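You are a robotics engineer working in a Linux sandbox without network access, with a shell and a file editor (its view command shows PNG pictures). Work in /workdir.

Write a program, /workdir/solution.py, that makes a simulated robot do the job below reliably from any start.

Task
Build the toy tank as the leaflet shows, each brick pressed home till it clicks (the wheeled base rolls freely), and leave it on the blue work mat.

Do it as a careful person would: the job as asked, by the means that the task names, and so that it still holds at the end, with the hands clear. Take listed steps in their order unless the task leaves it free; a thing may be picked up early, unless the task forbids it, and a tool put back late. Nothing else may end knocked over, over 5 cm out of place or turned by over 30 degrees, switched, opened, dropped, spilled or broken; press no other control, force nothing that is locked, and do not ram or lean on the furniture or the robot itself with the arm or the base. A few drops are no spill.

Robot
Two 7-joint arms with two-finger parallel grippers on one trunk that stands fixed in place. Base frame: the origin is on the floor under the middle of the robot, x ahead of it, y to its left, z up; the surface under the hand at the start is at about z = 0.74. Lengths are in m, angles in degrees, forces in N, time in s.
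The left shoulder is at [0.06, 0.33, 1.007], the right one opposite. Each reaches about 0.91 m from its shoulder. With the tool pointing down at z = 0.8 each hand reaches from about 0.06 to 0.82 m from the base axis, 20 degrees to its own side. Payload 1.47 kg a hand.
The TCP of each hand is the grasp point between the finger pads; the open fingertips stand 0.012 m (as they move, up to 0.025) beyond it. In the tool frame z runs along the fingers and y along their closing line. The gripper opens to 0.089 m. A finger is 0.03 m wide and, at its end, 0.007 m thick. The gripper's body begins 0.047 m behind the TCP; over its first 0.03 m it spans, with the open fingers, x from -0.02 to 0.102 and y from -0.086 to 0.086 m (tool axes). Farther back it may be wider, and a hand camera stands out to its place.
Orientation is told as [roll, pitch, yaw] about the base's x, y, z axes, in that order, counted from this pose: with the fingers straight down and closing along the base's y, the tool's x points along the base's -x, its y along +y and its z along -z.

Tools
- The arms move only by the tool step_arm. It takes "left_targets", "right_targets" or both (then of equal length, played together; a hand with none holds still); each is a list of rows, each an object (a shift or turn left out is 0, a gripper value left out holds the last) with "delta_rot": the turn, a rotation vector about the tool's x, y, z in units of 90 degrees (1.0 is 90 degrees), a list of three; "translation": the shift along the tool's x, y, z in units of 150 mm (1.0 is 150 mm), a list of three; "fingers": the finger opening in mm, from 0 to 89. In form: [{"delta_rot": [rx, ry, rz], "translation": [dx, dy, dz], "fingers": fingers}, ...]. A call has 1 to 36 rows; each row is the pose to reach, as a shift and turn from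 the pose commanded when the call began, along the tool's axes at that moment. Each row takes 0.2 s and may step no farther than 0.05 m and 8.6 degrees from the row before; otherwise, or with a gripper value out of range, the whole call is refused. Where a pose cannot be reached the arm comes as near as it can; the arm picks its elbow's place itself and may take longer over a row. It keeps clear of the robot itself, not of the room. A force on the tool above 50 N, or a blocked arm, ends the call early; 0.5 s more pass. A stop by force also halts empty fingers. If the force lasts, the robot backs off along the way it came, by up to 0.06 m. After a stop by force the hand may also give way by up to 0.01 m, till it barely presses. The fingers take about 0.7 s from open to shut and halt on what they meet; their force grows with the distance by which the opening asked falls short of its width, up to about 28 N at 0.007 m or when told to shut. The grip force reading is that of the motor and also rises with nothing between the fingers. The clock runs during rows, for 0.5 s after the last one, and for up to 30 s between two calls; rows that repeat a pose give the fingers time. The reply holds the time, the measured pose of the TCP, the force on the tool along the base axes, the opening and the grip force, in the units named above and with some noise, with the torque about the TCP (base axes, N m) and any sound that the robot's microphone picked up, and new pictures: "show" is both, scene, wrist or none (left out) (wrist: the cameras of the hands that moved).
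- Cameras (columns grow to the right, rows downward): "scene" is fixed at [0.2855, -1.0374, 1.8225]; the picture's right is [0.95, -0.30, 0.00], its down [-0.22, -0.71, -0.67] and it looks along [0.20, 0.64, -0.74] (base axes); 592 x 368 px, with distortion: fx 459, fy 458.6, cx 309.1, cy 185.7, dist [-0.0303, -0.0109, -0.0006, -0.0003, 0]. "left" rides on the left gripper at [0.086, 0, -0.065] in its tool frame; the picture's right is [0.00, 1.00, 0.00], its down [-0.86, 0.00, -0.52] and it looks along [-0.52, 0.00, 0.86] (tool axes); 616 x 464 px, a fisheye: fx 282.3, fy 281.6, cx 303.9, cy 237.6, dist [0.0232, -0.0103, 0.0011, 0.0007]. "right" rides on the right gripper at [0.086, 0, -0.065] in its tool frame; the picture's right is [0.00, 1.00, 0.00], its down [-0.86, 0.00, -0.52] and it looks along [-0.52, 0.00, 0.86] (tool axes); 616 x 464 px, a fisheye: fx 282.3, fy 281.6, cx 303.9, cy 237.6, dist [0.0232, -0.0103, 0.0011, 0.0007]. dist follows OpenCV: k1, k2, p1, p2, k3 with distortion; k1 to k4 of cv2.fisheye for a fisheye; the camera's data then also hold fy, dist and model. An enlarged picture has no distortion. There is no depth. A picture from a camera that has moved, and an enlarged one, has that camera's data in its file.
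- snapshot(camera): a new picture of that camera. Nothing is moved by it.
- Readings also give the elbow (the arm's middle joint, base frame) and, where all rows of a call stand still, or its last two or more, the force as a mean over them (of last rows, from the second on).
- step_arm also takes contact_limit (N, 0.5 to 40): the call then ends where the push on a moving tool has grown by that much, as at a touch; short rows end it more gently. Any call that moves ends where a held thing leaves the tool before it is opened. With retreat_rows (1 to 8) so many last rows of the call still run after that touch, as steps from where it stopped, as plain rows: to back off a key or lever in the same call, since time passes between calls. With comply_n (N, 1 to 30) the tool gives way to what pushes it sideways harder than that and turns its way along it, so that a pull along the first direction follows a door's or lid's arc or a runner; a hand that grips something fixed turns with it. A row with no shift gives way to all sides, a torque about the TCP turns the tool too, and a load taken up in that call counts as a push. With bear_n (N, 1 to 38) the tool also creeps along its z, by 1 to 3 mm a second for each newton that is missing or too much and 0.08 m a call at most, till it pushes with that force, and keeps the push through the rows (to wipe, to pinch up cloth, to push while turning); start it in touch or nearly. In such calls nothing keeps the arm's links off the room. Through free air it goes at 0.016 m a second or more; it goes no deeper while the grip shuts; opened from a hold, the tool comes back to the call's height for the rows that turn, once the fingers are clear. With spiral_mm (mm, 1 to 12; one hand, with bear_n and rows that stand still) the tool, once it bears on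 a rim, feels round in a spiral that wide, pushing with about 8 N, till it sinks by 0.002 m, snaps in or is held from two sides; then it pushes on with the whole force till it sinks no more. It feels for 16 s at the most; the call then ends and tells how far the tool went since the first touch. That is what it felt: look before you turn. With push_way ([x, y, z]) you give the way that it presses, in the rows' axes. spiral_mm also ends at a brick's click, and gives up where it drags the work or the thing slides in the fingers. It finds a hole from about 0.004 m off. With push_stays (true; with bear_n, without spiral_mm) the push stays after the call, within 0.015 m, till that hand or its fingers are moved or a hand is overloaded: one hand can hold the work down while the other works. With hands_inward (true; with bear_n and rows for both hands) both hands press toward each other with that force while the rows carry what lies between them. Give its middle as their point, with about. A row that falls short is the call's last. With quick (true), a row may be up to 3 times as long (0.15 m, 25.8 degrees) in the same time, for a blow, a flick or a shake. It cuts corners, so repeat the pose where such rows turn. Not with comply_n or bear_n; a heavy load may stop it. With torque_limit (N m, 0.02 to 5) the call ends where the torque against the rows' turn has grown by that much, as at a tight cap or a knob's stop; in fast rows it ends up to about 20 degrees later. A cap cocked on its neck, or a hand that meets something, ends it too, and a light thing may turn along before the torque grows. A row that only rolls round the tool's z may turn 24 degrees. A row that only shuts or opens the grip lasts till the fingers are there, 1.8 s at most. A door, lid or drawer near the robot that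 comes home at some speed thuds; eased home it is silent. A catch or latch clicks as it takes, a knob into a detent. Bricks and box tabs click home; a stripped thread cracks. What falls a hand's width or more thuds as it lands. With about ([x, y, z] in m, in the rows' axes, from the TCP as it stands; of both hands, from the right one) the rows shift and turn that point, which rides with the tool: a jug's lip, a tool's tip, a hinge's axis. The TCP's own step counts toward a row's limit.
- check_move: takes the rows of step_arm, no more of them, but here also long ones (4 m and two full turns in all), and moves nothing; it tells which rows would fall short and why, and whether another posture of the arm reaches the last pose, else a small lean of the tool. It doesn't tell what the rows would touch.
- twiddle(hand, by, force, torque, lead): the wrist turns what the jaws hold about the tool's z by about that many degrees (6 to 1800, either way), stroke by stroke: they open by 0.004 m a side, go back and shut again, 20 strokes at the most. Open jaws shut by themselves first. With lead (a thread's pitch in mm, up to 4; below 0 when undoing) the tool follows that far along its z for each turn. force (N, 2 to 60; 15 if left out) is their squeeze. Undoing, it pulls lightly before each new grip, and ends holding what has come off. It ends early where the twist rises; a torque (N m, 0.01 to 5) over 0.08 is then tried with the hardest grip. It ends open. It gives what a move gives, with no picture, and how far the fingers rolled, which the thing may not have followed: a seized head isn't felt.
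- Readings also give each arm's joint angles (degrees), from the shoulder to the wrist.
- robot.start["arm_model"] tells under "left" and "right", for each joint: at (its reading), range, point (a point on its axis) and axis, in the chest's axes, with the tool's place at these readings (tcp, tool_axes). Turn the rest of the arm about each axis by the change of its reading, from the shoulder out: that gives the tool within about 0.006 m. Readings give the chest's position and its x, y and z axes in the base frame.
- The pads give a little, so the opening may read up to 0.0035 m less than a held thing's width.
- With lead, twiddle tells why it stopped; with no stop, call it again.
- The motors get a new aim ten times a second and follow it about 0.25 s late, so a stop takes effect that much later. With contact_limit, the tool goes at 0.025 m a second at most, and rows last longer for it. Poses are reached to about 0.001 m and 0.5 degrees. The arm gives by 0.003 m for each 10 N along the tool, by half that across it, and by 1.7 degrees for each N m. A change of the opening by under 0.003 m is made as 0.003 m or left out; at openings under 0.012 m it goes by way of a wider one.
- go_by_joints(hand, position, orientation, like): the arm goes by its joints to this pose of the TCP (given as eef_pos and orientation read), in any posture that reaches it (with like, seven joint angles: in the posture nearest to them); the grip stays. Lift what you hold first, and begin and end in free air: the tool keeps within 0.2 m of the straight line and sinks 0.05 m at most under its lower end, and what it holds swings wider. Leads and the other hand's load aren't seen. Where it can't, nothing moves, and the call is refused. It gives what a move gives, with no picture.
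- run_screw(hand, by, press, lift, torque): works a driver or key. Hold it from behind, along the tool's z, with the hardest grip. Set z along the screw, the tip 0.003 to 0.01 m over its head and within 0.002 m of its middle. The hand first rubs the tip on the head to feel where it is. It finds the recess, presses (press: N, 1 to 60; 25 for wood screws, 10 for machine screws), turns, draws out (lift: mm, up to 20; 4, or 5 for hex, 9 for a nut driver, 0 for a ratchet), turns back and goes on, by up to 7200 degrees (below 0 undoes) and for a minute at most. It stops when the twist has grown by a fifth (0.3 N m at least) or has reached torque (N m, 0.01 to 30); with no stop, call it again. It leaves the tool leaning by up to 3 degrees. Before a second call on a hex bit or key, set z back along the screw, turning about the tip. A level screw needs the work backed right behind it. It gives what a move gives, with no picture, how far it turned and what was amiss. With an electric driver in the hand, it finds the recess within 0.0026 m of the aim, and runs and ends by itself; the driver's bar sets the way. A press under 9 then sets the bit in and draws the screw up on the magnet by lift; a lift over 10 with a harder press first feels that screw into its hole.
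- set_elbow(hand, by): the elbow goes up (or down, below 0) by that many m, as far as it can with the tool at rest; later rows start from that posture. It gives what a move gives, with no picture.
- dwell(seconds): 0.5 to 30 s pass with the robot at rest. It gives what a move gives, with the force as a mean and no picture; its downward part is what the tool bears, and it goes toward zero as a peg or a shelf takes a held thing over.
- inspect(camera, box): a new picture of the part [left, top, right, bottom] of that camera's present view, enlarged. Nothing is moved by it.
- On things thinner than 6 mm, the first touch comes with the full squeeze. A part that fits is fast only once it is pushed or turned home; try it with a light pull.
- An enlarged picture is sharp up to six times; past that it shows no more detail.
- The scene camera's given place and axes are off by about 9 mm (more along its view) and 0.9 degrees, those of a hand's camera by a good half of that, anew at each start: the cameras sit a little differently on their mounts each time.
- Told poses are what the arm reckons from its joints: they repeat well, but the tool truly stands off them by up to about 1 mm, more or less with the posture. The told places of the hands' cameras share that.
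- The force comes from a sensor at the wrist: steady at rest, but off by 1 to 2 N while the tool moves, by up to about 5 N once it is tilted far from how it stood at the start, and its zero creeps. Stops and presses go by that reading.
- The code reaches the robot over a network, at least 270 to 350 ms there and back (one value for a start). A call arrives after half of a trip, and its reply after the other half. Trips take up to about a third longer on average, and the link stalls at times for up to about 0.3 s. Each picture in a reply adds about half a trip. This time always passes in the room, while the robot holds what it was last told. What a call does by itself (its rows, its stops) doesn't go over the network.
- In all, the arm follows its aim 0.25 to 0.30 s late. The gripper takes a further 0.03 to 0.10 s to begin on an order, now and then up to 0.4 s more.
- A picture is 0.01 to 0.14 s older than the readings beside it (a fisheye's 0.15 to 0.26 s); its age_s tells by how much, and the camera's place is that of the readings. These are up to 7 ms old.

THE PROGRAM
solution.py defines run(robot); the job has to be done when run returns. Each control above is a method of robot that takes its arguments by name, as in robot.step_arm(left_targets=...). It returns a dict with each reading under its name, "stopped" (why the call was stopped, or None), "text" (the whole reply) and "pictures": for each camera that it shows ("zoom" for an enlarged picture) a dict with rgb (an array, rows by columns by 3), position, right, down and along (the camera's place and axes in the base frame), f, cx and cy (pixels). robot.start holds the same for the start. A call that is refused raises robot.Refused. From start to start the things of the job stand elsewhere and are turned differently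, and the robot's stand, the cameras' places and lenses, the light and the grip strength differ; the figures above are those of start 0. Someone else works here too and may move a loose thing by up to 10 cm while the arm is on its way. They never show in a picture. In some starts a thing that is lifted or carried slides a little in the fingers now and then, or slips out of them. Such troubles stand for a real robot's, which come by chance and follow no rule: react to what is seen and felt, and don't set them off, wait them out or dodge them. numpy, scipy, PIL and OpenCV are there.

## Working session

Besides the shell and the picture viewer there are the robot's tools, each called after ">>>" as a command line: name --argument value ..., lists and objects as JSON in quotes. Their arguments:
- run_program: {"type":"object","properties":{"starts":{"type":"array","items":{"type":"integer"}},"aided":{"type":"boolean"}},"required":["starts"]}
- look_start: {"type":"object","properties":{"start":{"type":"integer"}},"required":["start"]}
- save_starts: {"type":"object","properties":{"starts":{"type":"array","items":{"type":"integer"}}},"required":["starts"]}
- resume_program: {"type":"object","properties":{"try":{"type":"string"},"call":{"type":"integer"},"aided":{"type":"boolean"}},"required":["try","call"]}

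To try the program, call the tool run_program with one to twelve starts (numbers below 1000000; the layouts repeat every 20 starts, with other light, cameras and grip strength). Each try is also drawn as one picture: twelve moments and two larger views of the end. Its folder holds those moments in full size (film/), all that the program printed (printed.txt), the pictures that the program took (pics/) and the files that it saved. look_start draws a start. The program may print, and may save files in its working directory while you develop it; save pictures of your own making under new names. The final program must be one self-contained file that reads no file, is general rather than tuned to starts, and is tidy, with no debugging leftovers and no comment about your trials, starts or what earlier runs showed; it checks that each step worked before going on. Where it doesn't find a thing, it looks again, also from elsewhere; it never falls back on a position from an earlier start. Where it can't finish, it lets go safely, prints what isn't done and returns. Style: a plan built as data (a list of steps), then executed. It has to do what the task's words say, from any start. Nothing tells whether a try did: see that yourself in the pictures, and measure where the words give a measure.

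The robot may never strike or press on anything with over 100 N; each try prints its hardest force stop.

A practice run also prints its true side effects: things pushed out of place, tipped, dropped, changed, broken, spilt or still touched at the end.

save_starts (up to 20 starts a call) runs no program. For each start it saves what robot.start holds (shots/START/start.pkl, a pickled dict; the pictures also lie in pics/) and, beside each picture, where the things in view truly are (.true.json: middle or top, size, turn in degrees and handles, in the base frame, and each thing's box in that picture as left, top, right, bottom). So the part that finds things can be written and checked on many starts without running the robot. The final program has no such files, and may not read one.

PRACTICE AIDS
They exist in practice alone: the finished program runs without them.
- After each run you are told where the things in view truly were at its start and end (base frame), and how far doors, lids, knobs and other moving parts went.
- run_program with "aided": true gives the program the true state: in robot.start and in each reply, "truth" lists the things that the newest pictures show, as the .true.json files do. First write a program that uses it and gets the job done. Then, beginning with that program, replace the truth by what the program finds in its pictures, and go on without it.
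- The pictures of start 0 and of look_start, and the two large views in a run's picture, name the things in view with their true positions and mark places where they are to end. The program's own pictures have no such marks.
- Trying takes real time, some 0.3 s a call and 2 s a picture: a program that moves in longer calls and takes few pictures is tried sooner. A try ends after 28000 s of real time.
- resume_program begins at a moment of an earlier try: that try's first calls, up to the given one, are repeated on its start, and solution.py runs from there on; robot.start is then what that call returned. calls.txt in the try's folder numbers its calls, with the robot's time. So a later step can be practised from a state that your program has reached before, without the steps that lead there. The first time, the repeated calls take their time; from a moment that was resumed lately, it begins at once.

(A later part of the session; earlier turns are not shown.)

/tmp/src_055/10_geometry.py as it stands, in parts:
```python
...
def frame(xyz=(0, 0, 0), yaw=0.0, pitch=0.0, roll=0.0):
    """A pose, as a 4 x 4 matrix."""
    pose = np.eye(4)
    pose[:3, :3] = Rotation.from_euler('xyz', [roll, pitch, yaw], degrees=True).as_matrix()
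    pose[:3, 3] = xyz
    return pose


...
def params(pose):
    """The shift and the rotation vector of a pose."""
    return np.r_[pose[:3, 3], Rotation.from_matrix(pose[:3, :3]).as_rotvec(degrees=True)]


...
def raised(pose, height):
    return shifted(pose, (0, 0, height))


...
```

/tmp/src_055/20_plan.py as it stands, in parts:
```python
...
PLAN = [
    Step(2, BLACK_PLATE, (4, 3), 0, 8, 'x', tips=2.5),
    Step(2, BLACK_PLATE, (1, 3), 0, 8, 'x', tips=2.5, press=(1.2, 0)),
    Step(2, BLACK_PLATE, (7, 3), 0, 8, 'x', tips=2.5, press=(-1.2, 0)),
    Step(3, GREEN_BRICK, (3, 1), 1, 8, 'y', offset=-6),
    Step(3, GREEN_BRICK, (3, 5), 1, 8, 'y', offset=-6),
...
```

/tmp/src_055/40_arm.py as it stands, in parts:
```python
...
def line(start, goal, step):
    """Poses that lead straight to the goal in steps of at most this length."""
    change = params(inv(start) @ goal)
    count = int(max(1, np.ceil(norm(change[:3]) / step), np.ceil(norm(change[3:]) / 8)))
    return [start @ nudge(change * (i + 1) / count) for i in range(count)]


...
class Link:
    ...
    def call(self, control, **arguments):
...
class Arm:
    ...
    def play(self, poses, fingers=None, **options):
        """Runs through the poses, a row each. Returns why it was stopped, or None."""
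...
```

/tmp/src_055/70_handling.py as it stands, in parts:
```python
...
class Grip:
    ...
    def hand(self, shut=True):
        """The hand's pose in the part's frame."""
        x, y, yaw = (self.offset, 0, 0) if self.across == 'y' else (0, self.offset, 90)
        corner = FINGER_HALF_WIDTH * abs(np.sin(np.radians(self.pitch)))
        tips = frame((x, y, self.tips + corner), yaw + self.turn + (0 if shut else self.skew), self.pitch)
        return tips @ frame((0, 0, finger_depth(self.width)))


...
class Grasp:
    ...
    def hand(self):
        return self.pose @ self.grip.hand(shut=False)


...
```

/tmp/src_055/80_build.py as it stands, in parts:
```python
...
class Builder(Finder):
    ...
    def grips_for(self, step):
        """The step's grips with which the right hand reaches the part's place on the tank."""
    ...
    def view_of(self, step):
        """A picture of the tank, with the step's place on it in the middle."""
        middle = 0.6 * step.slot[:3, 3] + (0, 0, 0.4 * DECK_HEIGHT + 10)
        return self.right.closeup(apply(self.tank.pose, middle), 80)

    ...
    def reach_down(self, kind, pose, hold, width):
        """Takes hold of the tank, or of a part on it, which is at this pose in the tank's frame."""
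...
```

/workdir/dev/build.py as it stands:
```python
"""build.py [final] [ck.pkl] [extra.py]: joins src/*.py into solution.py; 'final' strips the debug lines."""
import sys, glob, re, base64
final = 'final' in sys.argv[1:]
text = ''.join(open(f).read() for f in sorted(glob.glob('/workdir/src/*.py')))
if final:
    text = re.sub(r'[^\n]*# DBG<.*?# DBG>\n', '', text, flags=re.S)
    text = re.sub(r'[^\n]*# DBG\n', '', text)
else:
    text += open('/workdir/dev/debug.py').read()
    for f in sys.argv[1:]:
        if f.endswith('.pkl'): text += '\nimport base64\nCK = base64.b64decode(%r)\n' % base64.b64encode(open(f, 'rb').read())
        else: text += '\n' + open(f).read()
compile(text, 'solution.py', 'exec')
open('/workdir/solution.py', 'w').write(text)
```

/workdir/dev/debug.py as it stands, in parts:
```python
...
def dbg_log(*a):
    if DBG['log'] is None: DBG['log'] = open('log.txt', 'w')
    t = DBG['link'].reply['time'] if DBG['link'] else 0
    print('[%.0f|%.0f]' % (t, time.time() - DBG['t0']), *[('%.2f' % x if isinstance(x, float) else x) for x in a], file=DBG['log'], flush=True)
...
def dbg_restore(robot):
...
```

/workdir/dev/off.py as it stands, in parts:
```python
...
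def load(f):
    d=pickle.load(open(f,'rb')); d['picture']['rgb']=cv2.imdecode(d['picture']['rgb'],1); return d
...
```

```bash
cd /workdir && awk '/STEP 13/,/STEP 14/' runs/055_start72/log.txt | cut -c1-150 | grep -v "lower\|table touch\|stopped in" | head -30;  awk '/STEP 13/,/STEP 16/' runs/046_start47/log.txt | cut -c1-150 | grep -v "lower\|table touch\|stopped in\|load" | head -60; cat src/20_plan.py | sed -n 40,115p
```

```text
[1379|1398] STEP 13 dark grey 1x8 brick
[1379|1398] fetch dark grey 1x8 brick [ 584.71 -517.39] 0 31.60 6.12
[1383|1410]   close look dark grey 1x8 brick [-0.13 -0.12  0.03  0.   -0.19 -0.06] 0.91
[1393|1415]   gripped 15.70 15.60 22.80 [ 0.15 -0.06 -0.37 -0.   -0.2  -0.03]
[1400|1420] CHECKPOINT h13 call 719
[1400|1422]   load [-0.1  -0.01 -0.05] [ 0.02  0.15 -0.02] 0.84
[1400|1422]   load [ 0.61 -0.06 -0.5 ] [ 0.   -0.19  0.02] 0.86
[1400|1422]   tank [-0.03  0.12  0.01  0.   -0.    0.04] 0.87
[1408|1429]     lined [ 0.26  0.01  8.61  0.32 -0.15  0.32] [-0.5 -0.7  0.9]
[1410|1431]     bear 4.00 [ 0.36  0.29  4.51  0.32 -0.15  0.32] [ 0.5  -0.38  1.6 ] 0
[1415|1438]   reply right heard: pop, click
[1415|1438]     bear 4.00 [ 0.5  -0.14  3.42 -0.09  0.25  0.31] [ 0.47 -0.16  1.8 ] 0
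[1417|1444]     bear 11.90 [ 0.46 -0.13  0.91  0.11  0.25  0.31] [ 0.53 -2.82  8.8 ] 0
[1419|1448]   reply right heard: click
[1419|1448]     bear 17.00 [-0.01  0.03  0.06  0.52 -0.05  0.22] [ 0.56 -1.14 14.4 ] 1
[1424|1499]   eased [ 0.82  1.91  0.46 -0.08 -0.05  0.31] [ 0.66 -0.54 -1.1 ]
[1427|1587]   tank [ 1.06  1.69  0.02  0.   -0.    0.11] 0.85
[1427|1587]   check [ 0.    0.   -0.02 -0.24 -0.08  0.  ] 0.85
[1427|1587] CHECKPOINT 14 call 734
[1427|1587] STEP 14 black round brick
[1188|1135] STEP 13 dark grey 1x8 brick
[1188|1135] fetch dark grey 1x8 brick [438.05 -29.88] 0 31.60 6.36
[1191|1138]   close look dark grey 1x8 brick [ 0.   -0.89  0.25 -0.01 -0.23  0.1 ] 0.90
[1201|1143]   gripped 15.60 15.60 28.20 [ 0.01  0.21 -0.46 -0.1   0.1  -0.14]
[1206|1147] CHECKPOINT h13 call 614
[1206|1149]   tank [-0.16  0.18  0.09  0.   -0.   -0.04] 0.88
[1214|1155]     lined [0.39 0.35 8.58 0.02 0.23 0.26] [0.4 0.2 0. ]
[1216|1158]     bear 4.00 [0.41 0.92 5.03 0.12 0.53 0.35] [-0.31 -0.52  3.9 ] 0
[1221|1165]     bear 4.00 [ 0.52 -0.33  2.73 -0.08 -0.07  0.26] [-0.46 -0.36  3.3 ] 0
[1223|1169]   reply right heard: click
[1223|1169]     bear 11.90 [ 0.52 -0.33 -0.07 -0.08 -0.07  0.26] [-0.32 -4.39 10.3 ] 1
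[1226|1174]   eased [ 0.69  1.14  0.68 -0.28 -0.17  0.06] [-0.56 -2.25  0.9 ]
[1228|1175]   reply right heard: pop
[1230|1178]   tank [ 0.31  0.01  0.21  0.   -0.    0.04] 0.87
[1230|1178]   check [ 0.   -0.    0.42  0.67 -0.08  0.  ] 0.89
[1230|1178] CHECKPOINT 14 call 627
[1230|1178] STEP 14 black round brick
[1230|1178] fetch black round brick [424.86 105.8 ] 180 31.60 7.47
[1234|1182]   close look black round brick [ 1.18 -0.76 -0.13  0.    0.03 -3.  ] 0.81
[1243|1188]   gripped 15.60 15.60 27.80 [ 0.18  0.05 -0.07  0.    0.1  -0.3 ]
[1249|1194] CHECKPOINT h14 call 635
[1249|1197]   tank [-0.3  -0.58 -0.02 -0.   -0.    0.05] 0.87
[1258|1204]     lined [-0.01 -0.41  6.4  -0.12 -0.01  0.17] [-0.1  0.5  0.3]
[1260|1206]     bear 4.00 [-0.1   0.17  1.   -0.12 -0.01  0.17] [-0.5  -0.45  2.8 ] 0
[1265|1213]   reply right heard: click
[1265|1213]     bear 4.00 [-0.36 -0.16 -0.56  0.08 -0.01  0.07] [-0.37 -0.39  2.9 ] 1
[1266|1214]   eased [-0.36 -0.16 -0.56  0.08 -0.01  0.07] [-0.54  0.53  0.8 ]
[1270|1218]   tank [-0.25 -0.06  0.12 -0.   -0.    0.04] 0.85
[1270|1218]   check [-0.   -0.   -0.51  0.1  -0.08  0.  ] 0.79
[1270|1218] CHECKPOINT 15 call 646
[1270|1218] STEP 15 light green 1x3 brick
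[1270|1218] fetch light green 1x3 brick [522.49 194.36] 180 63.60 6.93
[1275|1222]   close look light green 1x3 brick [-0.33 -1.8  -0.18  0.02  0.01 -0.07] 0.90
[1285|1226]   gripped 47.50 47.60 27.80 [ 0.18  0.15  0.33  0.1  -0.   -0.33]
[1291|1231] CHECKPOINT h15 call 654
[1291|1233]   tank [ 0.31  0.1   0.12 -0.   -0.   -0.14] 0.88
[1300|1238]     lined [ 0.34 -0.39  6.33  0.07 -0.03 -0.  ] [-0.2  0.5  0.1]
[1302|1241]     bear 4.00 [ 0.28 -0.32  2.74 -0.03 -0.03 -0.  ] [-0.41 -2.42  5.2 ] 0
[1307|1249]   reply right heard: click, pop, click
[1307|1249]     bear 4.00 [ 0.54 -0.27  2.66 -0.13 -0.03 -0.  ] [-0.35 -0.08  2.6 ] 2
[1308|1251]   eased [ 0.54 -0.27  2.66 -0.13 -0.03 -0.  ] [-0.32  0.55  0.4 ]
[1312|1256]   tank [ 0.84  0.01  0.13 -0.   -0.   -0.05] 0.87
[1312|1256]   check [-0.    0.    2.95 -0.57 -0.38  0.  ] 0.85
[1319|1260]     push 4 [-1.02 -0.46  2.58 -0.1   0.2   0.  ] [-0.37 -0.39  4.6 ] 0
[1321|1263]     push 12 [-1.65 -0.43  0.48 -0.1   0.3   0.  ] [-0.4  -3.49 12.4 ] 0
[1323|1266]     push 20 [-1.16 -0.83  0.28 -0.1   0.7   0.  ] [-0.19 -3.79 18.6 ] 0
[1325|1270]     push 26 [-1.04 -0.24  0.18 -0.    0.5   0.  ] [-0.31 -2.45 24.8 ] 0
[1327|1274]     push 32 [-0.99 -0.68  0.08 -0.1   0.5   0.  ] [-0.54 -1.94 31.  ] 0
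[1329|1278]     push 38 [-1.12 -0.74 -0.02 -0.5   0.1  -0.1 ] [-0.36 -0.93 36.5 ] 0
[1331|1281]   reply right heard: click
[1338|1292]   tank [-1.45  0.22  0.15 -0.   -0.    0.03] 0.88
[1338|1292]   check [-0.    0.   -0.12 -0.56 -0.3   0.  ] 0.81
[1338|1292] CHECKPOINT 16 call 680
[1338|1292] STEP 16 green 2x3 plate

    @property
    def rests(self):
        """The heights at which the part may rest while it is not lined up."""
        return (STUD_HEIGHT, LEVEL) if self.ledge else (STUD_HEIGHT,)

    @property
    def force(self):
        """A push that is enough to send the part home."""
        return 5.0 + 3.0 * self.studs


PLAN = [
    Step(2, BLACK_PLATE, (4, 3), 0, 8, 'x', tips=2.5),
    Step(2, BLACK_PLATE, (1, 3), 0, 8, 'x', tips=2.5, press=(1.2, 0)),
    Step(2, BLACK_PLATE, (7, 3), 0, 8, 'x', tips=2.5, press=(-1.2, 0)),
    Step(3, GREEN_BRICK, (3, 1), 1, 8, 'y', offset=-6),
    Step(3, GREEN_BRICK, (3, 5), 1, 8, 'y', offset=-6),
    Step(4, GREEN_SLOPE, (7, 3), 1, 8, 'y', offset=2.5, side=(1, 0), press=(-8, 0)),
    Step(4, YELLOW_PEG, (7.5, 0.5), 1, 1, 'x', offset=-10, side=(0, -1), press=(0, -10)),
    Step(4, YELLOW_PEG, (7.5, 5.5), 1, 1, 'x', offset=10, side=(0, 1), press=(0, 10)),
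    Step(5, GREY_PEG, (6.5, 2.5), 4, 1, 'x'),
    Step(5, BEIGE_PLATE, (1, 3), 4, 4, 'x', tips=1.0, press=(1.2, 0)),
    Step(6, LIME_SLOPE, (5, 3), 4, 4, 'y', offset=-4, side=(-1, 0), press=(-8, 0)),
    Step(6, LIME_BRICK, (3, 3), 4, 4, 'y', side=(-1, 0), ledge=True),
    Step(7, BROWN_DRUM, (1, 3), 5, 4, 'y', offset=-3, side=(-1, 0), press=(-3, 0)),
    Step(7, BARREL, (6, 2.5), 7, 4, 'y', offset=-28, ledge=True, press=(-28, 0)),
    Step(8, BLACK_PEG, (2.5, 1.5), 7, 1, 'x', offset=-10, side=(0, -1), press=(0, -10)),
    Step(8, LIME_BAR, (3.5, 3.5), 7, 3, 'x', offset=10, tips=12.0, side=(0, 1), press=(0, 10)),
    Step(9, GREEN_PLATE, (3.5, 3), 10, 6, 'y', offset=7, tips=1.0),
    Step(9, BLACK_PEG, (2.5, 1.5), 10, 1, 'x', offset=-10, side=(0, -1), press=(0, -10)),
    Step(10, BEIGE_DISC, (4, 3), 11, 4, 'y', offset=3, tips=1.0),
]


def tank_after(steps):
    """The tank as it stands after these steps."""
    tank = copy(BASE)
    tank.name, tank.colour, tank.model, tank.period, tank.is_tank = 'tank', None, None, 360, True
    for step in steps:
        tank.shape = tank.shape.joined(step.kind.shape, step.slot)
    return tank


class Trouble(Exception):
    """A step didn't work; it is tried again after a fresh look at the place, if one is given."""

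    def __init__(self, what, place=None):
        super().__init__(what)
        self.place = place


class Missing(Trouble):
    """A thing was looked for everywhere, in vain."""


@dataclass(eq=False)
class Thing:
    """A part or the tank, and where it is."""
    kind: Kind
    pose: np.ndarray

    @property
    def shape(self):
        return self.kind.shape

    @property
    def xy(self):
        return self.pose[:2, 3]

    def outline(self):
        return apply(self.pose, self.shape.outline())

    def feet(self):
        points = self.shape.outline()
        return apply(self.pose, points[points[:, 2] < 0.5])
```

```bash
cd /workdir && cat dev/t_pop.py; grep CHECKP runs/055_start69/log.txt | tail -14 | cut -c1-50; cat src/40_arm.py | sed -n 68,260p
```

```text
def run(robot):
    w, n = dbg_restore(robot)
    w.link.home = 18
    from dataclasses import replace
    tests = [replace(PLAN[13], press=(3, 0)), replace(PLAN[10], press=(-8, 31)), replace(PLAN[10], press=(-8, -31)), replace(PLAN[11], press=(0, 31)), replace(PLAN[11], press=(16, -31))]
    for step in tests:
        hand = w.pressing(step, 0)
        dbg_log('TEST', step.kind.name, step.press, clearance(raised(hand, 2), 0, w.tank.outline()))
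        if clearance(raised(hand, 2), 0, w.tank.outline()) < 1: continue
        w.go(w.right, raised(hand, LOOK_HEIGHT), 0)
        w.find_tank(w.view_of(step))
        w.push_home(step, 0)
        if w.all_home(): break
    dbg_log('RESULT', w.link.home)
    w.park(w.right)
[1150|1166] CHECKPOINT h12 call 615
[1176|1202] CHECKPOINT 13 call 630
[1200|1220] CHECKPOINT h13 call 641
[1516|1726] CHECKPOINT 14 call 820
[1538|1744] CHECKPOINT h14 call 831
[1559|1769] CHECKPOINT 15 call 842
[1622|1816] CHECKPOINT h15 call 870
[1648|1852] CHECKPOINT 16 call 885
[1676|1870] CHECKPOINT h16 call 897
[1703|1907] CHECKPOINT 17 call 912
[1725|1920] CHECKPOINT h17 call 922
[1751|1950] CHECKPOINT 18 call 936
[1774|1968] CHECKPOINT h18 call 947
[1801|2004] CHECKPOINT 19 call 962


class Link:
    """The robot, with its newest readings and a count of the bricks that have clicked home and not popped loose."""

    def __init__(self, robot):
        self.robot, self.reply, self.home = robot, robot.start, 0

    def call(self, control, **arguments):
        try:
            reply = getattr(self.robot, control)(**arguments)
        except self.robot.Refused as refusal:
            raise Trouble(f'{control} was refused: {refusal}') from refusal
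        DBG['calls'] = DBG.get('calls', 0) + 1  # DBG
        heard = ''.join(row for row in reply['text'].splitlines() if row.startswith('heard'))
        self.home += heard.count('click') - heard.count('pop')
        dbg_log('  SOUND', control, heard, self.home) if heard and control != 'step_arm' else None  # DBG
        if 'left_eef_pos' in reply:
            self.reply = reply
        return reply


class Arm:
    """One arm with its camera. Its aim is the pose it was last sent to; its load is given in the hand's frame."""

    def __init__(self, link, side):
        self.link, self.side = link, side
        start = link.robot.start
        model = start['arm_model'][side]
        joints = np.array(model['point']) * 1000
        self.shoulder = np.array(start['chest position']) * 1000 + joints[1] @ np.array(start['chest axes'])
        self.upper, self.fore = norm(joints[3] - joints[1]), norm(joints[5] - joints[3])
        to_wrist = joints[5] - np.array(model['tcp']) * 1000
        self.wrist_up = abs(to_wrist @ model['axis'][6])
        self.wrist_back = np.sqrt(to_wrist @ to_wrist - self.wrist_up ** 2)
        self.roll_sign = np.sign(model['axis'][6][2])
        self.lens = link.call('snapshot', camera=side)['pictures'][side]
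        self.mount = CAMERA
        self.aim = self.pose
        self.load = None
        self.failed_trips = 0
        self.parked = start                     # the readings from when it last stood parked
        self.neighbour = np.full(2, np.inf)     # where the other hand parks
        self.shunned = []                       # the poses that it has fallen short of

    @property
    def pose(self):
        roll, pitch, yaw = self.link.reply[self.side + '_orientation']
        return frame(np.array(self.link.reply[self.side + '_eef_pos']) * 1000, yaw, pitch, roll)

    @property
    def opening(self):
        return self.link.reply[self.side + '_width'] * 1000

    @property
    def force(self):
        return np.array(self.link.reply[self.side + '_contact_force'])

    def azimuth(self, xy):
        return np.degrees(np.arctan2(xy[1] - self.shoulder[1], xy[0] - self.shoulder[0]))

    def distance(self, xy):
        return norm(np.asarray(xy)[..., :2] - self.shoulder[:2], axis=-1)

    def posture(self, hand):
        """With the elbow up: the wrist's centre, the hand's twist on the forearm (0 to 360), and how far
        the wrist is from being straight (0 to 1), which is where it may turn over."""
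        axis = hand[:3, 2]
        forearm = hand[:3, 3] - self.shoulder
        for _ in range(3):
            outward = forearm - (forearm @ axis) * axis
            outward /= norm(outward)
            wrist = hand[:3, 3] + self.wrist_up * axis - self.wrist_back * outward
            span = wrist - self.shoulder
            stretch = norm(span)
            cosine = (self.fore ** 2 + stretch ** 2 - self.upper ** 2) / (2 * self.fore * stretch)
            slope = np.arcsin(span[2] / stretch) - np.arccos(np.clip(cosine, -1, 1))
            forearm = np.r_[np.cos(slope) * span[:2] / norm(span[:2]), np.sin(slope)]
        _, aside, upward = axis @ frame(yaw=self.azimuth(wrist), pitch=FOREARM_CRANK - np.degrees(slope))[:3, :3]
        twist = np.degrees(np.arctan2(-outward @ hand[:3, 1], outward @ hand[:3, 0])) % 360
        return wrist, twist, upward + 0.3 * abs(aside)

    def stretch(self, hand):
        return norm(self.posture(hand)[0] - self.shoulder)

    def reaches(self, hand):
        """Whether the hand can work at this pose."""
        if norm(hand[:2, 3] - self.neighbour) < 200 or any(
                norm(hand[:2, 3] - pose[:2, 3]) < 25 and abs(wrap(yaw_of(hand) - yaw_of(pose))) < 25
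                for pose in self.shunned):
            return False
        wrist, twist, bent = self.posture(hand)
        if tilt_of(hand) > STEEP:
            own_side = wrist[1] / self.shoulder[1] > 0.15 and wrist[0] > self.shoulder[0] + 280
            if not (own_side and bent > 0.6 and abs(twist - 180) < 150 and self.reaches(upright(hand))):
                return False
        return (115 < norm(wrist - self.shoulder) < self.upper + self.fore - 12
                and abs(twist - 180) < 180 - TWIST_MARGIN and bent > 0.3)

    def passes(self, hand):
        """Whether the hand can go through this pose on its way."""
        wrist, _, bent = self.posture(hand)
        return norm(wrist - self.shoulder) < self.upper + self.fore - 4 and bent > 0.2

    def play(self, poses, fingers=None, **options):
        """Runs through the poses, a row each. Returns why it was stopped, or None."""
        while poses:
            turns = [norm(params(inv(self.aim) @ pose)[3:]) for pose in poses[:36]]
            count = next((i for i, turn in enumerate(turns) if turn > 165), len(turns))
            rows = []
            for pose in poses[:count]:
                change = params(HAND_TO_TOOL @ inv(self.aim) @ pose @ HAND_TO_TOOL)
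                rows.append({'translation': (change[:3] / 150).tolist(), 'delta_rot': (change[3:] / 90).tolist()})
                if fingers is not None:
                    rows[-1]['fingers'] = float(np.clip(fingers, 0, WIDEST))
            reply = self.link.call('step_arm', **{self.side + '_targets': rows}, **options)
            dbg_reply(self, reply)  # DBG
            if reply['stopped']:
                self.aim = self.pose
                return reply['stopped']
            self.aim, poses = poses[count - 1], poses[count:]
        return None

    def glide(self, poses, fingers=None, **options):
        """Runs through poses at which nothing should stop the hand."""
        stopped = self.play(poses, fingers, **options)
        if stopped:
            raise Trouble(f'the {self.side} hand was stopped: {stopped}')

    def feel(self, poses):
        """Runs through poses until the hand touches something. Tells whether it did."""
        stopped = self.play(poses, contact_limit=TOUCH_FORCE)
        if stopped and 'force on the tool changed' not in stopped:
            raise Trouble(f'the {self.side} hand was stopped: {stopped}')
        return bool(stopped)

    def follow(self, poses, fingers=None):
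        """Goes through free air, and makes sure of arriving."""
        goal = poses[-1]
        for _ in range(2):
            self.glide(poses + [goal] * 2, fingers)
            miss = params(inv(goal) @ self.pose)
            if norm(miss[:3]) < 2.5 and norm(miss[3:]) < 1.5:
                self.aim = goal @ nudge(miss / 2)
                return
            self.aim = self.pose
            if norm(miss[:3]) > 25:
                break
            poses = line(self.aim, goal, 10)
        self.shunned.append(goal)
        raise Trouble(f'the {self.side} hand fell short')

    def lift_elbow(self):
        """Brings the elbow back up if it has swung aside, toward a wall or the other arm."""
        elbow = np.array(self.link.reply[self.side + '_elbow']) * 1000
        aside = self.distance(elbow) * np.sin(np.radians(self.azimuth(elbow) - self.azimuth(self.pose[:2, 3])))
        if abs(aside) > 55:
            self.link.call('set_elbow', hand=self.side, by=0.3)
            dbg_log('  elbow', self.side, aside, elbow, np.array(self.link.reply[self.side + '_elbow']) * 1000)  # DBG

    def move(self, *goals, step=20, fingers=None):
        poses = [self.aim]
        for goal in goals:
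            poses += line(poses[-1], goal, step)
        self.follow(poses[1:], fingers)

    def grip(self, opening):
        self.play([self.aim] * 3, opening)

    def routes(self, goal):
        """Ways to the goal that never wind the wrist past its ends, as poses at height 0, two to a row."""
        start, end = self.aim[:2, 3], goal[:2, 3]
        joint = 180 + self.roll_sign * self.link.reply[self.side + '_joint angles'][6]
        twists = [near + wrap(yaw_of(pose) - self.azimuth(pose[:2, 3]) - near)
                  for pose, near in ((self.aim, joint), (goal, self.posture(goal)[1]))]
        leans = [params(inv(levelled(pose)) @ pose)[3:5] for pose in (self.aim, goal)]
        middle = (start + end) / 2
        inward = np.array([max(middle[0] - 110, self.shoulder[0] + 270), middle[1]])
        inside = np.array([min(middle[0], self.shoulder[0] + 360), 0.45 * middle[1]])
        share, pace = np.linspace(0, 1, 401), 22 if self.load else 40
        for via, turning in ((middle, (0, 1)), (middle, (0, 0.1)), (middle, (0.9, 1)), (middle, (0.45, 0.55)),
                             (inward, (0.45, 0.55)), (inside, (0.45, 0.55))):
            x, y = (np.interp(share, (0, 0.5, 1), (start[i], via[i], end[i])) for i in (0, 1))
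            path = np.c_[x, y, self.azimuth((x, y)) + np.interp(share, turning, twists),
                         leans[0] + np.outer(np.interp(share, turning, (0, 1)), leans[1] - leans[0])]
            steps = np.diff(path, axis=0)
            durations = np.maximum(norm(steps[:, :2], axis=1) / pace, norm(steps[:, 2:], axis=1) / 8)
            rows = np.r_[0, np.cumsum(durations)] + share / 100
            stations = np.linspace(0, rows[-1], 2 * int(rows[-1]) + 3)
            path = np.transpose([np.interp(stations, rows, column) for column in path.T])
            yield [frame((x, y, 0), yaw) @ nudge((0, 0, 0, roll, pitch, 0)) for x, y, yaw, roll, pitch in path]

    def height_over(self, hand, points, floor, solids):
```

```bash
cd /workdir && sed -n 260,375p src/40_arm.py; grep -n "^def " src/10_geometry.py | head -40; grep -n "def take_hold" -A28 src/70_handling.py
```

```text
    def height_over(self, hand, points, floor, solids):
        """The lowest height of the TCP at which these solids of the hand pass well over the floor and the points."""
        level = levelled(hand)
        near = apply(inv(level), points[norm(points[:, :2] - hand[:2, 3] - 100 * hand[:2, 2], axis=1) < 230])
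        height = 0.0
        for solid in solids:
            solid = apply(inv(level) @ hand, solid)
            low, high = solid.min(0), solid.max(0)
            under = ((near[:, :2] > low[:2] - 12) & (near[:, :2] < high[:2] + 12)).all(1)
            height = max(height, near[under, 2].max(initial=floor) + 14 - low[2])
        return height

    def travel(self, goal, points, floor, fingers=None):
        """Goes to the goal, no higher on the way than the points make it."""
        if tilt_of(goal) > STEEP:
            self.travel(upright(goal), points, floor, fingers)
            return self.move(goal)
        if tilt_of(self.aim) > STEEP:
            self.move(upright(self.aim))
        self.failed_trips += 1
        solids = hand_solids(max(self.opening, fingers or 0)) + ([self.load.outline()] if self.load else [])
        start, ends = self.aim, (self.aim[2, 3], goal[2, 3])
        best = None
        for route in self.routes(goal):
            needed = np.r_[ends[0], [self.height_over(hand, points, floor, solids) for hand in route[1:-1]], ends[1]]
            apart = np.abs(np.subtract.outer(range(len(route)), range(len(route))))
            heights = np.maximum((needed - 13 * np.maximum(apart - 2, 0)).max(1), min(ends))
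            route = [raised(hand, height) for hand, height in zip(route, heights)]
            if heights.max() < min(ends) + 400 and all(map(self.passes, route[1:])):
                cost = heights.max() + 0.3 * len(route)
                if best is None or cost < best[0]:
                    best = cost, route
                if heights.max() < max(ends) + 15:
                    break
        if best is None:
            raise Trouble(f'no free way for the {self.side} hand')
        route = best[1]
        rise = line(start, route[0], 25) + route[:1] if route[0][2, 3] > ends[0] + 1 else []
        fall = route[-1:] + line(route[-1], goal, 25) if route[-1][2, 3] > ends[1] + 1 else []
        rows = rise + route[2::2] + fall
        stride = 6 if self.distance(points[points[:, 2] > self.shoulder[2] + 200]).min(initial=1000) < 400 else 16
        while len(rows) > stride + 2:
            self.glide(rows[:stride], fingers)
            self.lift_elbow()
            rows = rows[stride:]
        self.follow(rows, fingers)
        self.lift_elbow()
        self.failed_trips = 0

    def unwind(self):
        """Takes an arm that has got stuck back, by its joints, to where it last stood parked."""
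        self.link.call('go_by_joints', hand=self.side, position=list(self.parked[self.side + '_eef_pos']),
                       orientation=list(self.parked[self.side + '_orientation']),
                       like=list(self.parked[self.side + '_joint angles']))
        self.aim, self.failed_trips = self.pose, 0

    def grope(self, goal):
        """Goes to the goal unless something is in the way. Tells whether it got there."""
        met = self.feel(line(self.aim, goal, 3) + [goal] * 2)
        if not met:
            self.aim = goal @ nudge(params(inv(goal) @ self.pose) / 2)
        return not met

    def bear(self, force, sway=None):
        """Presses straight down, and either gives way to the sides or sways: far that way, less far back."""
        press = {'bear_n': force, 'push_way': (-(self.aim @ HAND_TO_TOOL)[2, :3]).tolist()}
        if sway is None:
            self.glide([self.aim] * 5, comply_n=3, **press)
        else:
            shares = np.interp(range(1, 21), (0, 7, 17, 20), (0, 1, -0.45, 0))
            self.glide([shifted(self.aim, share * sway) for share in shares], **press)

    def inward(self):
        """The level direction from the hand to the shoulder. A hand that presses down creeps the other way."""
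        xy = self.pose[:2, 3]
        return np.r_[(self.shoulder[:2] - xy) / self.distance(xy), 0]

    def ease(self):
        """Ends a press, in which the hand was sent some way past where it stands."""
        for _ in range(3):
            pose = self.pose
            self.aim = shifted(pose, self.force[2] * (GIVE_ACROSS * self.inward() - (0, 0, GIVE_ALONG)))
            self.play(line(self.aim, pose, 4) + [pose] * 2)
            if self.force[2] < 3:
                break
        self.aim = self.pose

    def touch(self, *stages):
        """Goes down by (depth, mm a row) stages until the hand meets something. Tells whether it did."""
        start, poses = self.aim, [self.aim]
        for depth, step in stages:
            poses += line(poses[-1], raised(start, -depth), step)
        met = self.feel(poses[1:] + poses[-1:])
        self.aim = raised(start, self.aim[2, 3] - start[2, 3])
        return met

    def closeup(self, point, radius):
        """An enlarged picture of what lies within this radius of the point."""
        hand = self.pose
        seen = apply(inv(hand @ self.mount), point)
        middle, extent = fisheye(self.lens, seen), np.array(self.lens['rgb'].shape[1::-1])
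        size = max(self.lens['f'] * np.arctan(radius / norm(seen)), 30)
        box = np.r_[np.clip(middle - size, 0, extent - 40), np.clip(middle + size, 40, extent)].astype(int).tolist()
        picture = self.link.call('inspect', camera=self.side, box=box)['pictures']['zoom']
        dbg_picture(self, 'zoom', picture, hand, point, radius)  # DBG
        return Closeup(picture, hand, hand @ self.mount, finger_shape(self.opening))

    def wide_view(self):
        picture = self.link.call('snapshot', camera=self.side)['pictures'][self.side]
        dbg_picture(self, 'cal', picture, self.pose, 0, 0)  # DBG
        return WideView(picture, self.pose, self.pose @ self.mount, finger_shape(self.opening))

    def overview(self, table_height):
        picture = self.link.call('snapshot', camera=self.side)['pictures'][self.side]
        dbg_picture(self, 'wide', picture, self.pose, table_height, 0)  # DBG
        return Overview(picture, self.pose @ self.mount, table_height)
22:def frame(xyz=(0, 0, 0), yaw=0.0, pitch=0.0, roll=0.0):
30:def nudge(six):
38:def about(pose, six):
44:def params(pose):
49:def apply(pose, points):
53:def shifted(pose, shift):
59:def raised(pose, height):
63:def yaw_of(pose):
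67:def tilt_of(pose):
71:def levelled(pose):
75:def wrap(angle, period=360):
79:def grid(xs, ys):
232:def half(studs):
237:def brick(columns, rows, levels):
242:def round_brick(columns, rows, levels):
247:def sloped_brick(columns, rows, levels):
253:def wheeled_base(columns, rows, levels):
136:    def take_hold(self, arm, kind, hand, hold, width):
137-        """Shuts the fingers on a part. The hand should be at the pose hand, which is hold in the part's frame."""
138-        opening = arm.opening
139-        arm.grip(0)
140-        dbg_log('  gripped', arm.opening, width, arm.link.reply[arm.side + '_grip_force'], params(inv(hand) @ arm.pose))  # DBG
141-        if not -4.5 < arm.opening - width < 2:
142-            arm.grip(opening)
143-            raise Trouble(f'the {kind.name} was not gripped', hand[:2, 3])
144-        DBG['gripped'] = arm.link.reply['time'], arm.pose[:3, 3]  # DBG
145-        arm.load = Thing(kind, shifted(inv(hold), (inv(arm.pose) @ hand)[:3, 3] * (1, 0, 1)))
146-
147-    def put_down(self, arm, pose):
148-        """Sets the held part down at this pose. Returns it as it stands."""
149-        load, width = arm.load, arm.opening
150-        hand = pose @ inv(load.pose)
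151-        self.go(arm, raised(hand, CARRY_HEIGHT))
152-        if not arm.touch((CARRY_HEIGHT - 4, 4), (CARRY_HEIGHT + 5, 1.2)) or arm.pose[2, 3] > hand[2, 3] + 14:
153-            raise Trouble(f'the {load.kind.name} did not come down on the table', pose[:2, 3])
154-        stands = arm.pose @ load.pose
155-        arm.aim = arm.pose
156-        arm.load = None
157-        arm.grip(width + 12)
158-        arm.move(raised(hand, LOOK_HEIGHT))
159-        return Thing(load.kind, frame((*stands[:2, 3], pose[2, 3]), yaw_of(stands)))
160-
161-    def free_spot(self, arm, start, load, opening, suits, rest=np.eye(4)):
162-        """A clear place that suits, at which a hand that holds this load can set it down in its resting pose."""
163-        table, right, kind = self.table, self.right, load.kind
164-        if lowest(rest @ inv(load.pose), opening) < -6:
```

```bash
cd /workdir && cat > dev/t_off.py <<'EOF'
def run(robot):
    w, n = dbg_restore(robot)
    arm = w.right
    w.link.home = 0
    step = PLAN[13]
    grip = w.grips_for(step)[0]
    w.reach_down(step.kind, step.slot, grip.hand(), grip.width)
    dbg_log('GRIPPED', w.link.home)
    start = arm.aim
    pivot = w.tank.pose @ step.slot @ frame((0, -8, 0))
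    for roll in (1, 2, 3, 0, -1, -2, -3, 0, 4, 6, 9, 12, 16, 20):
        pose = raised(pivot @ frame(roll=roll) @ inv(pivot) @ start, -2.5)
        arm.play(line(arm.aim, pose, 2) + [pose] * 2)
        dbg_log('ROLL', roll, params(inv(w.tank.pose @ step.slot) @ arm.pose @ arm.load.pose), arm.force, w.link.home)
    arm.play(line(arm.aim, raised(arm.aim, 25), 3))
    dbg_log('LIFTED', w.link.home)
    w.link.call('snapshot', camera='right')
    w.view_of(step)
    w.link.call('inspect', camera='scene', box=[250, 120, 400, 240])
EOF
python dev/build.py runs/055_start69/ck820.pkl dev/t_off.py
```

```text
(no output)
```

>>> resume_program --try "055_start69" --call 820

```text
start 69: the program ran to its end; ended at 1555 s after 24 calls; force stops 0; side effects: show tank is still touched; picture: runs/056_start69/film.png
truly, at the start (base frame, m): blue work mat top [0.6, -0.05, 0.742], turned -90.0 degrees; dark grey wheeled base middle [0.654, -0.375, 0.758], turned 160.0 degrees; black two-by-six building plate middle [0.616, 0.202, 0.745], turned -4.0 degrees; black two-by-six building plate middle [0.429, 0.089, 0.745], turned -11.0 degrees; black two-by-six building plate middle [0.603, -0.236, 0.745], turned 115.0 degrees; green two-by-six brick middle [0.687, 0.127, 0.752], turned 36.0 degrees; green two-by-six brick middle [0.654, 0.271, 0.752], turned -164.0 degrees; yellow round brick middle [0.438, -0.244, 0.752], turned 162.0 degrees; yellow round brick middle [0.719, -0.244, 0.752], turned -118.0 degrees; green two-by-four sloped brick middle [0.545, 0.407, 0.752], turned -19.0 degrees; beige two-by-four building plate middle [0.468, -0.412, 0.745], turned -13.0 degrees; grey round brick middle [0.47, -0.097, 0.752], turned 10.0 degrees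; light green two-by-four sloped brick middle [0.416, -0.038, 0.752], turned -63.0 degrees; light green two-by-four brick middle [0.466, 0.372, 0.752], turned 112.0 degrees; brown round brick middle [0.423, -0.101, 0.752], turned 15.0 degrees; dark grey one-by-eight brick middle [0.483, -0.282, 0.752], turned -94.0 degrees
truly, at the end (base frame, m): blue work mat top [0.6, -0.05, 0.742], turned -90.0 degrees; dark grey wheeled base middle [0.586, -0.037, 0.76], turned 121.0 degrees; black two-by-six building plate middle [0.611, -0.078, 0.779], turned 31.0 degrees; black two-by-six building plate middle [0.562, 0.005, 0.779], turned 31.0 degrees; black two-by-six building plate middle [0.586, -0.037, 0.779], turned -149.0 degrees; green two-by-six brick middle [0.551, -0.039, 0.792], turned 121.0 degrees; green two-by-six brick middle [0.606, -0.006, 0.792], turned -59.0 degrees; yellow round brick middle [0.58, -0.105, 0.792], turned 178.0 degrees; yellow round brick middle [0.649, -0.064, 0.792], turned -44.0 degrees; green two-by-four sloped brick middle [0.611, -0.078, 0.792], turned -59.0 degrees; beige two-by-four building plate middle [0.562, 0.005, 0.805], turned 31.0 degrees; grey round brick middle [0.6, -0.075, 0.812], turned -139.0 degrees; light green two-by-four sloped brick middle [0.595, -0.05, 0.811], turned -59.0 degrees; light green two-by-four brick middle [0.578, -0.023, 0.811], turned -149.0 degrees; brown round brick middle [0.562, 0.005, 0.818], turned -59.0 degrees; dark grey one-by-eight brick middle [0.593, -0.071, 0.855], turned -60.0 degrees
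```

```bash
cd /workdir && cut -c1-150 runs/056_start69/log.txt | tail -32
```

```text
[1521|950]   tank [-0.07  0.8   0.02 -0.   -0.   -0.  ] 0.86
[1529|954]   gripped 15.60 15.60 28.20 [ 0.21 -0.18 -0.14 -0.   -0.1  -0.02]
[1529|954] GRIPPED 0
[1530|955] ROLL 1 [-0.2  -0.24 -0.15  0.8  -0.1  -0.12] [-1.6 -0.8  4. ] 0
[1532|957] ROLL 2 [-0.37 -0.25 -0.04  1.7  -0.1  -0.12] [-1.9 -0.9  4. ] 0
[1534|959]   reply right heard: pop, pop
[1534|959] ROLL 3 [ 0.31 -0.4  -0.02  2.6  -0.1  -0.12] [-2.  -0.9  4.5] -2
[1535|961]   reply right heard: click
[1535|961] ROLL 0 [ 0.28 -0.31 -0.05 -0.2  -0.1  -0.02] [-2.8 -1.2  5.3] -1
[1536|962] ROLL -1 [ 0.31 -0.13  0.05 -0.7  -0.1  -0.03] [-2.8 -1.4  5.5] -1
[1538|964]   reply right heard: pop, pop
[1538|964] ROLL -2 [ 0.47 -0.12  0.16 -1.6  -0.1  -0.03] [-2.6 -1.1  5.4] -3
[1539|966] ROLL -3 [-0.68 -0.01  0.49 -2.9  -0.1  -0.03] [-2.5 -1.   5.3] -3
[1541|968] ROLL 0 [ 0.23 -0.34  0.25 -0.1  -0.1  -0.02] [-2.4 -1.2  5.2] -3
[1542|970]   reply right heard: click, pop, pop
[1542|970] ROLL 4 [ 0.5  -0.02  0.23  4.1  -0.1  -0.02] [-0.4  0.   3.7] -4
[1544|972] ROLL 6 [ 0.54 -0.27  0.62  6.1  -0.1  -0.02] [-0.5  0.   3.9] -4
[1545|974] ROLL 9 [ 0.71 -0.35  0.81  8.8  -0.1  -0.02] [-1.4 -0.7  4.5] -4
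[1547|976] ROLL 12 [ 0.58 -0.04  1.18 11.7  -0.1  -0.01] [-1.1 -0.8  4.4] -4
[1548|978]   reply right heard: pop
[1548|978] ROLL 16 [ 0.15 -0.26  2.39 16.1  -0.02 -0.12] [-0.5 -0.7  3.9] -5
[1550|981]   reply right heard: click
[1550|981] ROLL 20 [-0.48 -0.54  3.   20.1   0.09 -0.04] [-0.7 -0.9  4.6] -4
[1553|983] LIFTED -4
```

```bash
cd /workdir; grep -B14 -A6 "TROUBLE the right hand was stopped" runs/055_start70/log.txt | cut -c1-140; echo ======; grep -B12 -A4 "TROUBLE the right hand was stopped" runs/055_start65/log.txt | cut -c1-140
```

```text
[251|328]     bear 4.00 [ 0.09 -0.24  3.22 -0.1   0.5  -0.05] [-0.32 -0.4   2.5 ] 0
[253|330]     bear 20.30 [-0.45 -0.32  2.72  0.3   0.4  -0.05] [-0.17 -2.95 18.3 ] 0
[255|333]     bear 29.00 [ 0.28 -0.    1.42  0.6   0.   -0.05] [-0.61 -2.5  26.2 ] 0
[258|339]   eased [-0.26 -0.09  1.62  0.3   0.    0.05] [-0.53  0.95  2.7 ]
[258|341]   load [ 0.13 -0.04 -0.09] [-0.01 -0.14 -0.03] 0.81
[258|341]   load [ 0.95 -0.04 -0.82] [ 0.01 -0.74  0.01] 0.83
[258|341]   tank [-0.21 -0.38 -0.13 -0.   -0.   -0.01] 0.89
[258|341]   seen [-0.08  0.15  1.53  0.16  0.01  0.04]
[262|346]   tank [-2.93 -0.44 -0.21 -0.   -0.    0.09] 0.87
[262|346]   check [-0.   -0.    1.15  0.2  -0.27  0.  ] 0.76
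[270|351]     push 4 [ 0.31 -0.21  1.18 -0.    0.2   0.1 ] [-0.49 -3.35  6.3 ] 0
[272|353]     push 12 [ 0.27 -0.08  1.18 -0.    0.4   0.1 ] [-0.4  -3.62 11.5 ] 0
[274|356]     push 20 [0.27 0.15 0.58 0.2  0.5  0.1 ] [-0.43 -1.92 16.8 ] 0
[275|357]   reply right heard: click | stopped in row 3 (right hand): the force on the tool passed its limit at 50 N (the readings are from 
[275|357] TROUBLE the right hand was stopped: stopped in row 3 (right hand): the force on the tool passed its limit at 50 N (the readings ar
[278|360] STEP 0 black 2x6 plate
[280|363]   tank [ 0.84  0.16 -0.15 -0.   -0.    0.05] 0.88
[280|363]   check [-0.   -0.   -0.26 -0.12 -0.13  0.  ] 0.78
[280|363] CHECKPOINT 1 call 170
[280|363] STEP 1 black 2x6 plate
[280|363] fetch black 2x6 plate [345.31 -21.32] 180 47.60 7.54
======
[171|223] fetch wheeled base [ 563.24 -482.84] 0 79.60 6.65
[178|227]   close look wheeled base [ 0.6  -0.73  0.09 -0.03 -0.27  0.  ] 0.90
[186|233]   gripped 63.70 63.60 22.50 [-0.52  0.02  0.06  0.1   0.2   0.06]
[196|244]   reply right stopped in row 14 (right hand): the force on the tool changed by as much as was asked; the commanded pose now lies o
[200|246] CHECKPOINT 0 call 131
[200|246] STEP 0 black 2x6 plate
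[200|246] fetch black 2x6 plate [ 297.78 -364.26] 180 47.60 7.69
[203|251]   close look black 2x6 plate [-0.47 -0.01  0.21 -0.11 -0.02  0.12] 0.90
[208|253]   reply right stopped in row 10 (right hand): the force on the tool changed by as much as was asked; the commanded pose now lies o
[208|253]   table touch True 0.25 [-0.7  0.5  1.9]
[212|256]   gripped 31.50 31.60 22.60 [-0.32  0.27 -0.33 -0.1  -0.2   0.04]
[217|261]   reply right stopped in row 14 (right hand): the held thing left the tool; the commanded pose is now the measured one
[217|261] TROUBLE the right hand was stopped: stopped in row 14 (right hand): the held thing left the tool; the commanded pose is now the me
[219|263] LOST black 2x6 plate [ 471.4 -169.6  832.9] after 6.80 [173.5 194.3  65.8] to tank 0.86
[232|352]     stray merit -25 [0.65 0.03] [0.46 0.04] [552. 233.] [442.92 -16.37 756.66] [-0.92  0.01 -0.39]
[232|352]     stray merit -99 [0.36 0.12] [0.28 0.11] [192. 192.] [382.7  -29.22 747.59] [-0.01 -0.   -1.  ]
[232|352]     stray merit -5 [0.05 0.66] [0.07 0.42] [209. 545.] [393.51  -9.8  755.63] [-0.98  0.   -0.17]
--
[427|679]   reply right heard: click
[427|679]     push 26 [-0.56 -0.16  0.08  0.1   0.3   0.07] [-0.47 -3.46 25.9 ] 1
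[436|688]   tank [ 0.11 -0.06  0.28 -0.   -0.    0.08] 0.90
[436|688]   check [-0.   -0.    0.25 -0.13 -0.33  0.  ] 0.88
[436|688] CHECKPOINT 1 call 206
[436|688] STEP 1 black 2x6 plate
[436|688] fetch black 2x6 plate [412.19 112.9 ] 180 47.60 7.96
[439|691]   close look black 2x6 plate [ 0.79 -0.11  0.03 -0.06  0.01  0.1 ] 0.92
[445|694]   reply right stopped in row 11 (right hand): the force on the tool changed by as much as was asked; the commanded pose now lies o
[445|694]   table touch True -0.01 [0.  0.6 0.5]
[448|696]   gripped 31.50 31.60 23.10 [-0.25 -0.22  0.33  0.   -0.1   0.02]
[454|702]   reply right stopped in row 16 (right hand): the held thing left the tool; the commanded pose is now the measured one
[454|702] TROUBLE the right hand was stopped: stopped in row 16 (right hand): the held thing left the tool; the commanded pose is now the me
[455|703] LOST black 2x6 plate [ 454.3 -128.2  832.4] after 7.10 [  41.6 -240.8   64.9] to tank 47.82
[460|711]     guess 68 black 2x6 plate [437.62 -83.49 742.  ] share 0.43 shown 634
[460|711]     guess 68 green 2x6 brick [439.95 -81.41 741.85] share 0.27 shown 650
[460|711]     guess 68 light green 2x4 brick [425.19 -87.39 741.95] share 0.30 shown 474
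--
[1115|1765]   eased [ 0.86 -0.29  1.58  0.37  0.41 -0.03] [-0.21  0.83  2.1 ]
[1115|1767]   load [-0.12 -0.09 -0.02] [ 0.    0.07 -0.01] 0.90
[1115|1767]   load [-0.37 -0.09  0.18] [-0.01  0.33  0.01] 0.90
[1115|1767]   tank [ 0.52 -0.16  0.06 -0.    0.    0.04] 0.91
[1115|1767]   seen [ 0.25 -0.05  1.56  0.44  0.41 -0.08]
[1119|1772]   tank [-4.13 -0.25  0.15 -0.    0.   -0.16] 0.86
[1119|1772]   check [ 0.   -0.    1.6   0.36  0.87 -0.  ] 0.89
[1126|1775]     push 4 [-0.02 -0.47  1.68  0.2   0.1   0.16] [-0.19 -2.18  4.7 ] 0
[1128|1777]     push 12 [-0.15  0.01  0.48  0.2  -0.2   0.16] [-0.25 -3.44 12.5 ] 0
[1130|1779]     push 20 [ 0.03 -0.06  0.28  0.2   0.2   0.26] [-0.29 -2.14 18.5 ] 0
[1132|1781]     push 26 [0.07 0.04 0.28 0.3  0.5  0.26] [-0.1  -0.82 22.9 ] 0
[1133|1782]   reply right heard: click | stopped in row 3 (right hand): the force on the tool passed its limit at 50 N (the readings are fro
[1133|1782] TROUBLE the right hand was stopped: stopped in row 3 (right hand): the force on the tool passed its limit at 50 N (the readings 
[1136|1785] STEP 2 black 2x6 plate
[1139|1787]   tank [ 0.88  0.37  0.08 -0.    0.    0.16] 0.86
[1139|1787]   check [ 0.    0.    0.12 -0.2   0.42 -0.  ] 0.90
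[1139|1787] CHECKPOINT 3 call 459
--
[1388|2003]   elbow right -135.20 [ -76.  -393.1 1264. ] [ -33.  -314.  1289.1]
[1392|2006]   close look grey round brick [-0.21 -0.54 -0.1   0.   -0.05 -3.  ] 0.79
[1398|2009]   reply left stopped in row 12 (left hand): the force on the tool changed by as much as was asked; the commanded pose now lies o
[1398|2009]   table touch True 0.63 [ 0.3  0.  -0.4]
[1401|2012]   gripped 15.60 15.60 22.20 [-0.37  0.14 -0.18  0.1   0.3  -0.  ]
[1410|2020]   reply left stopped in row 13 (left hand): the force on the tool changed by as much as was asked; the commanded pose now lies o
[1414|2023] fetch grey round brick [384.12 141.15] 180 31.60 7.97
[1422|2029]   close look grey round brick [ 0.19 -0.13  0.05  0.03 -0.01  3.  ] 0.76
[1428|2033]   reply right stopped in row 14 (right hand): the force on the tool changed by as much as was asked; the commanded pose now lies
[1428|2033]   table touch True -0.08 [-0.5  0.   0.3]
[1432|2035]   gripped 15.60 15.60 22.90 [-0.29 -0.42 -0.37 -0.1   0.1   0.2 ]
[1433|2036]   reply right stopped in row 4 (right hand): the held thing left the tool; the commanded pose is now the measured one
[1433|2036] TROUBLE the right hand was stopped: stopped in row 4 (right hand): the held thing left the tool; the commanded pose is now the m
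[1435|2037] LOST grey round brick [384.2 140.9 800.8] after 2.90 [ 0.2 -0.5 30.8] to tank 313.84
[1446|2048]     guess 138 black round brick [690.64  45.26 739.97] share 0.17 shown 92
[1446|2048]     guess 138 light green 1x3 brick [693.49  48.19 739.97] share 0.21 shown 236
[1446|2048]     guess 138 beige round plate [679.43  48.1  739.96] share 0.12 shown 213
```

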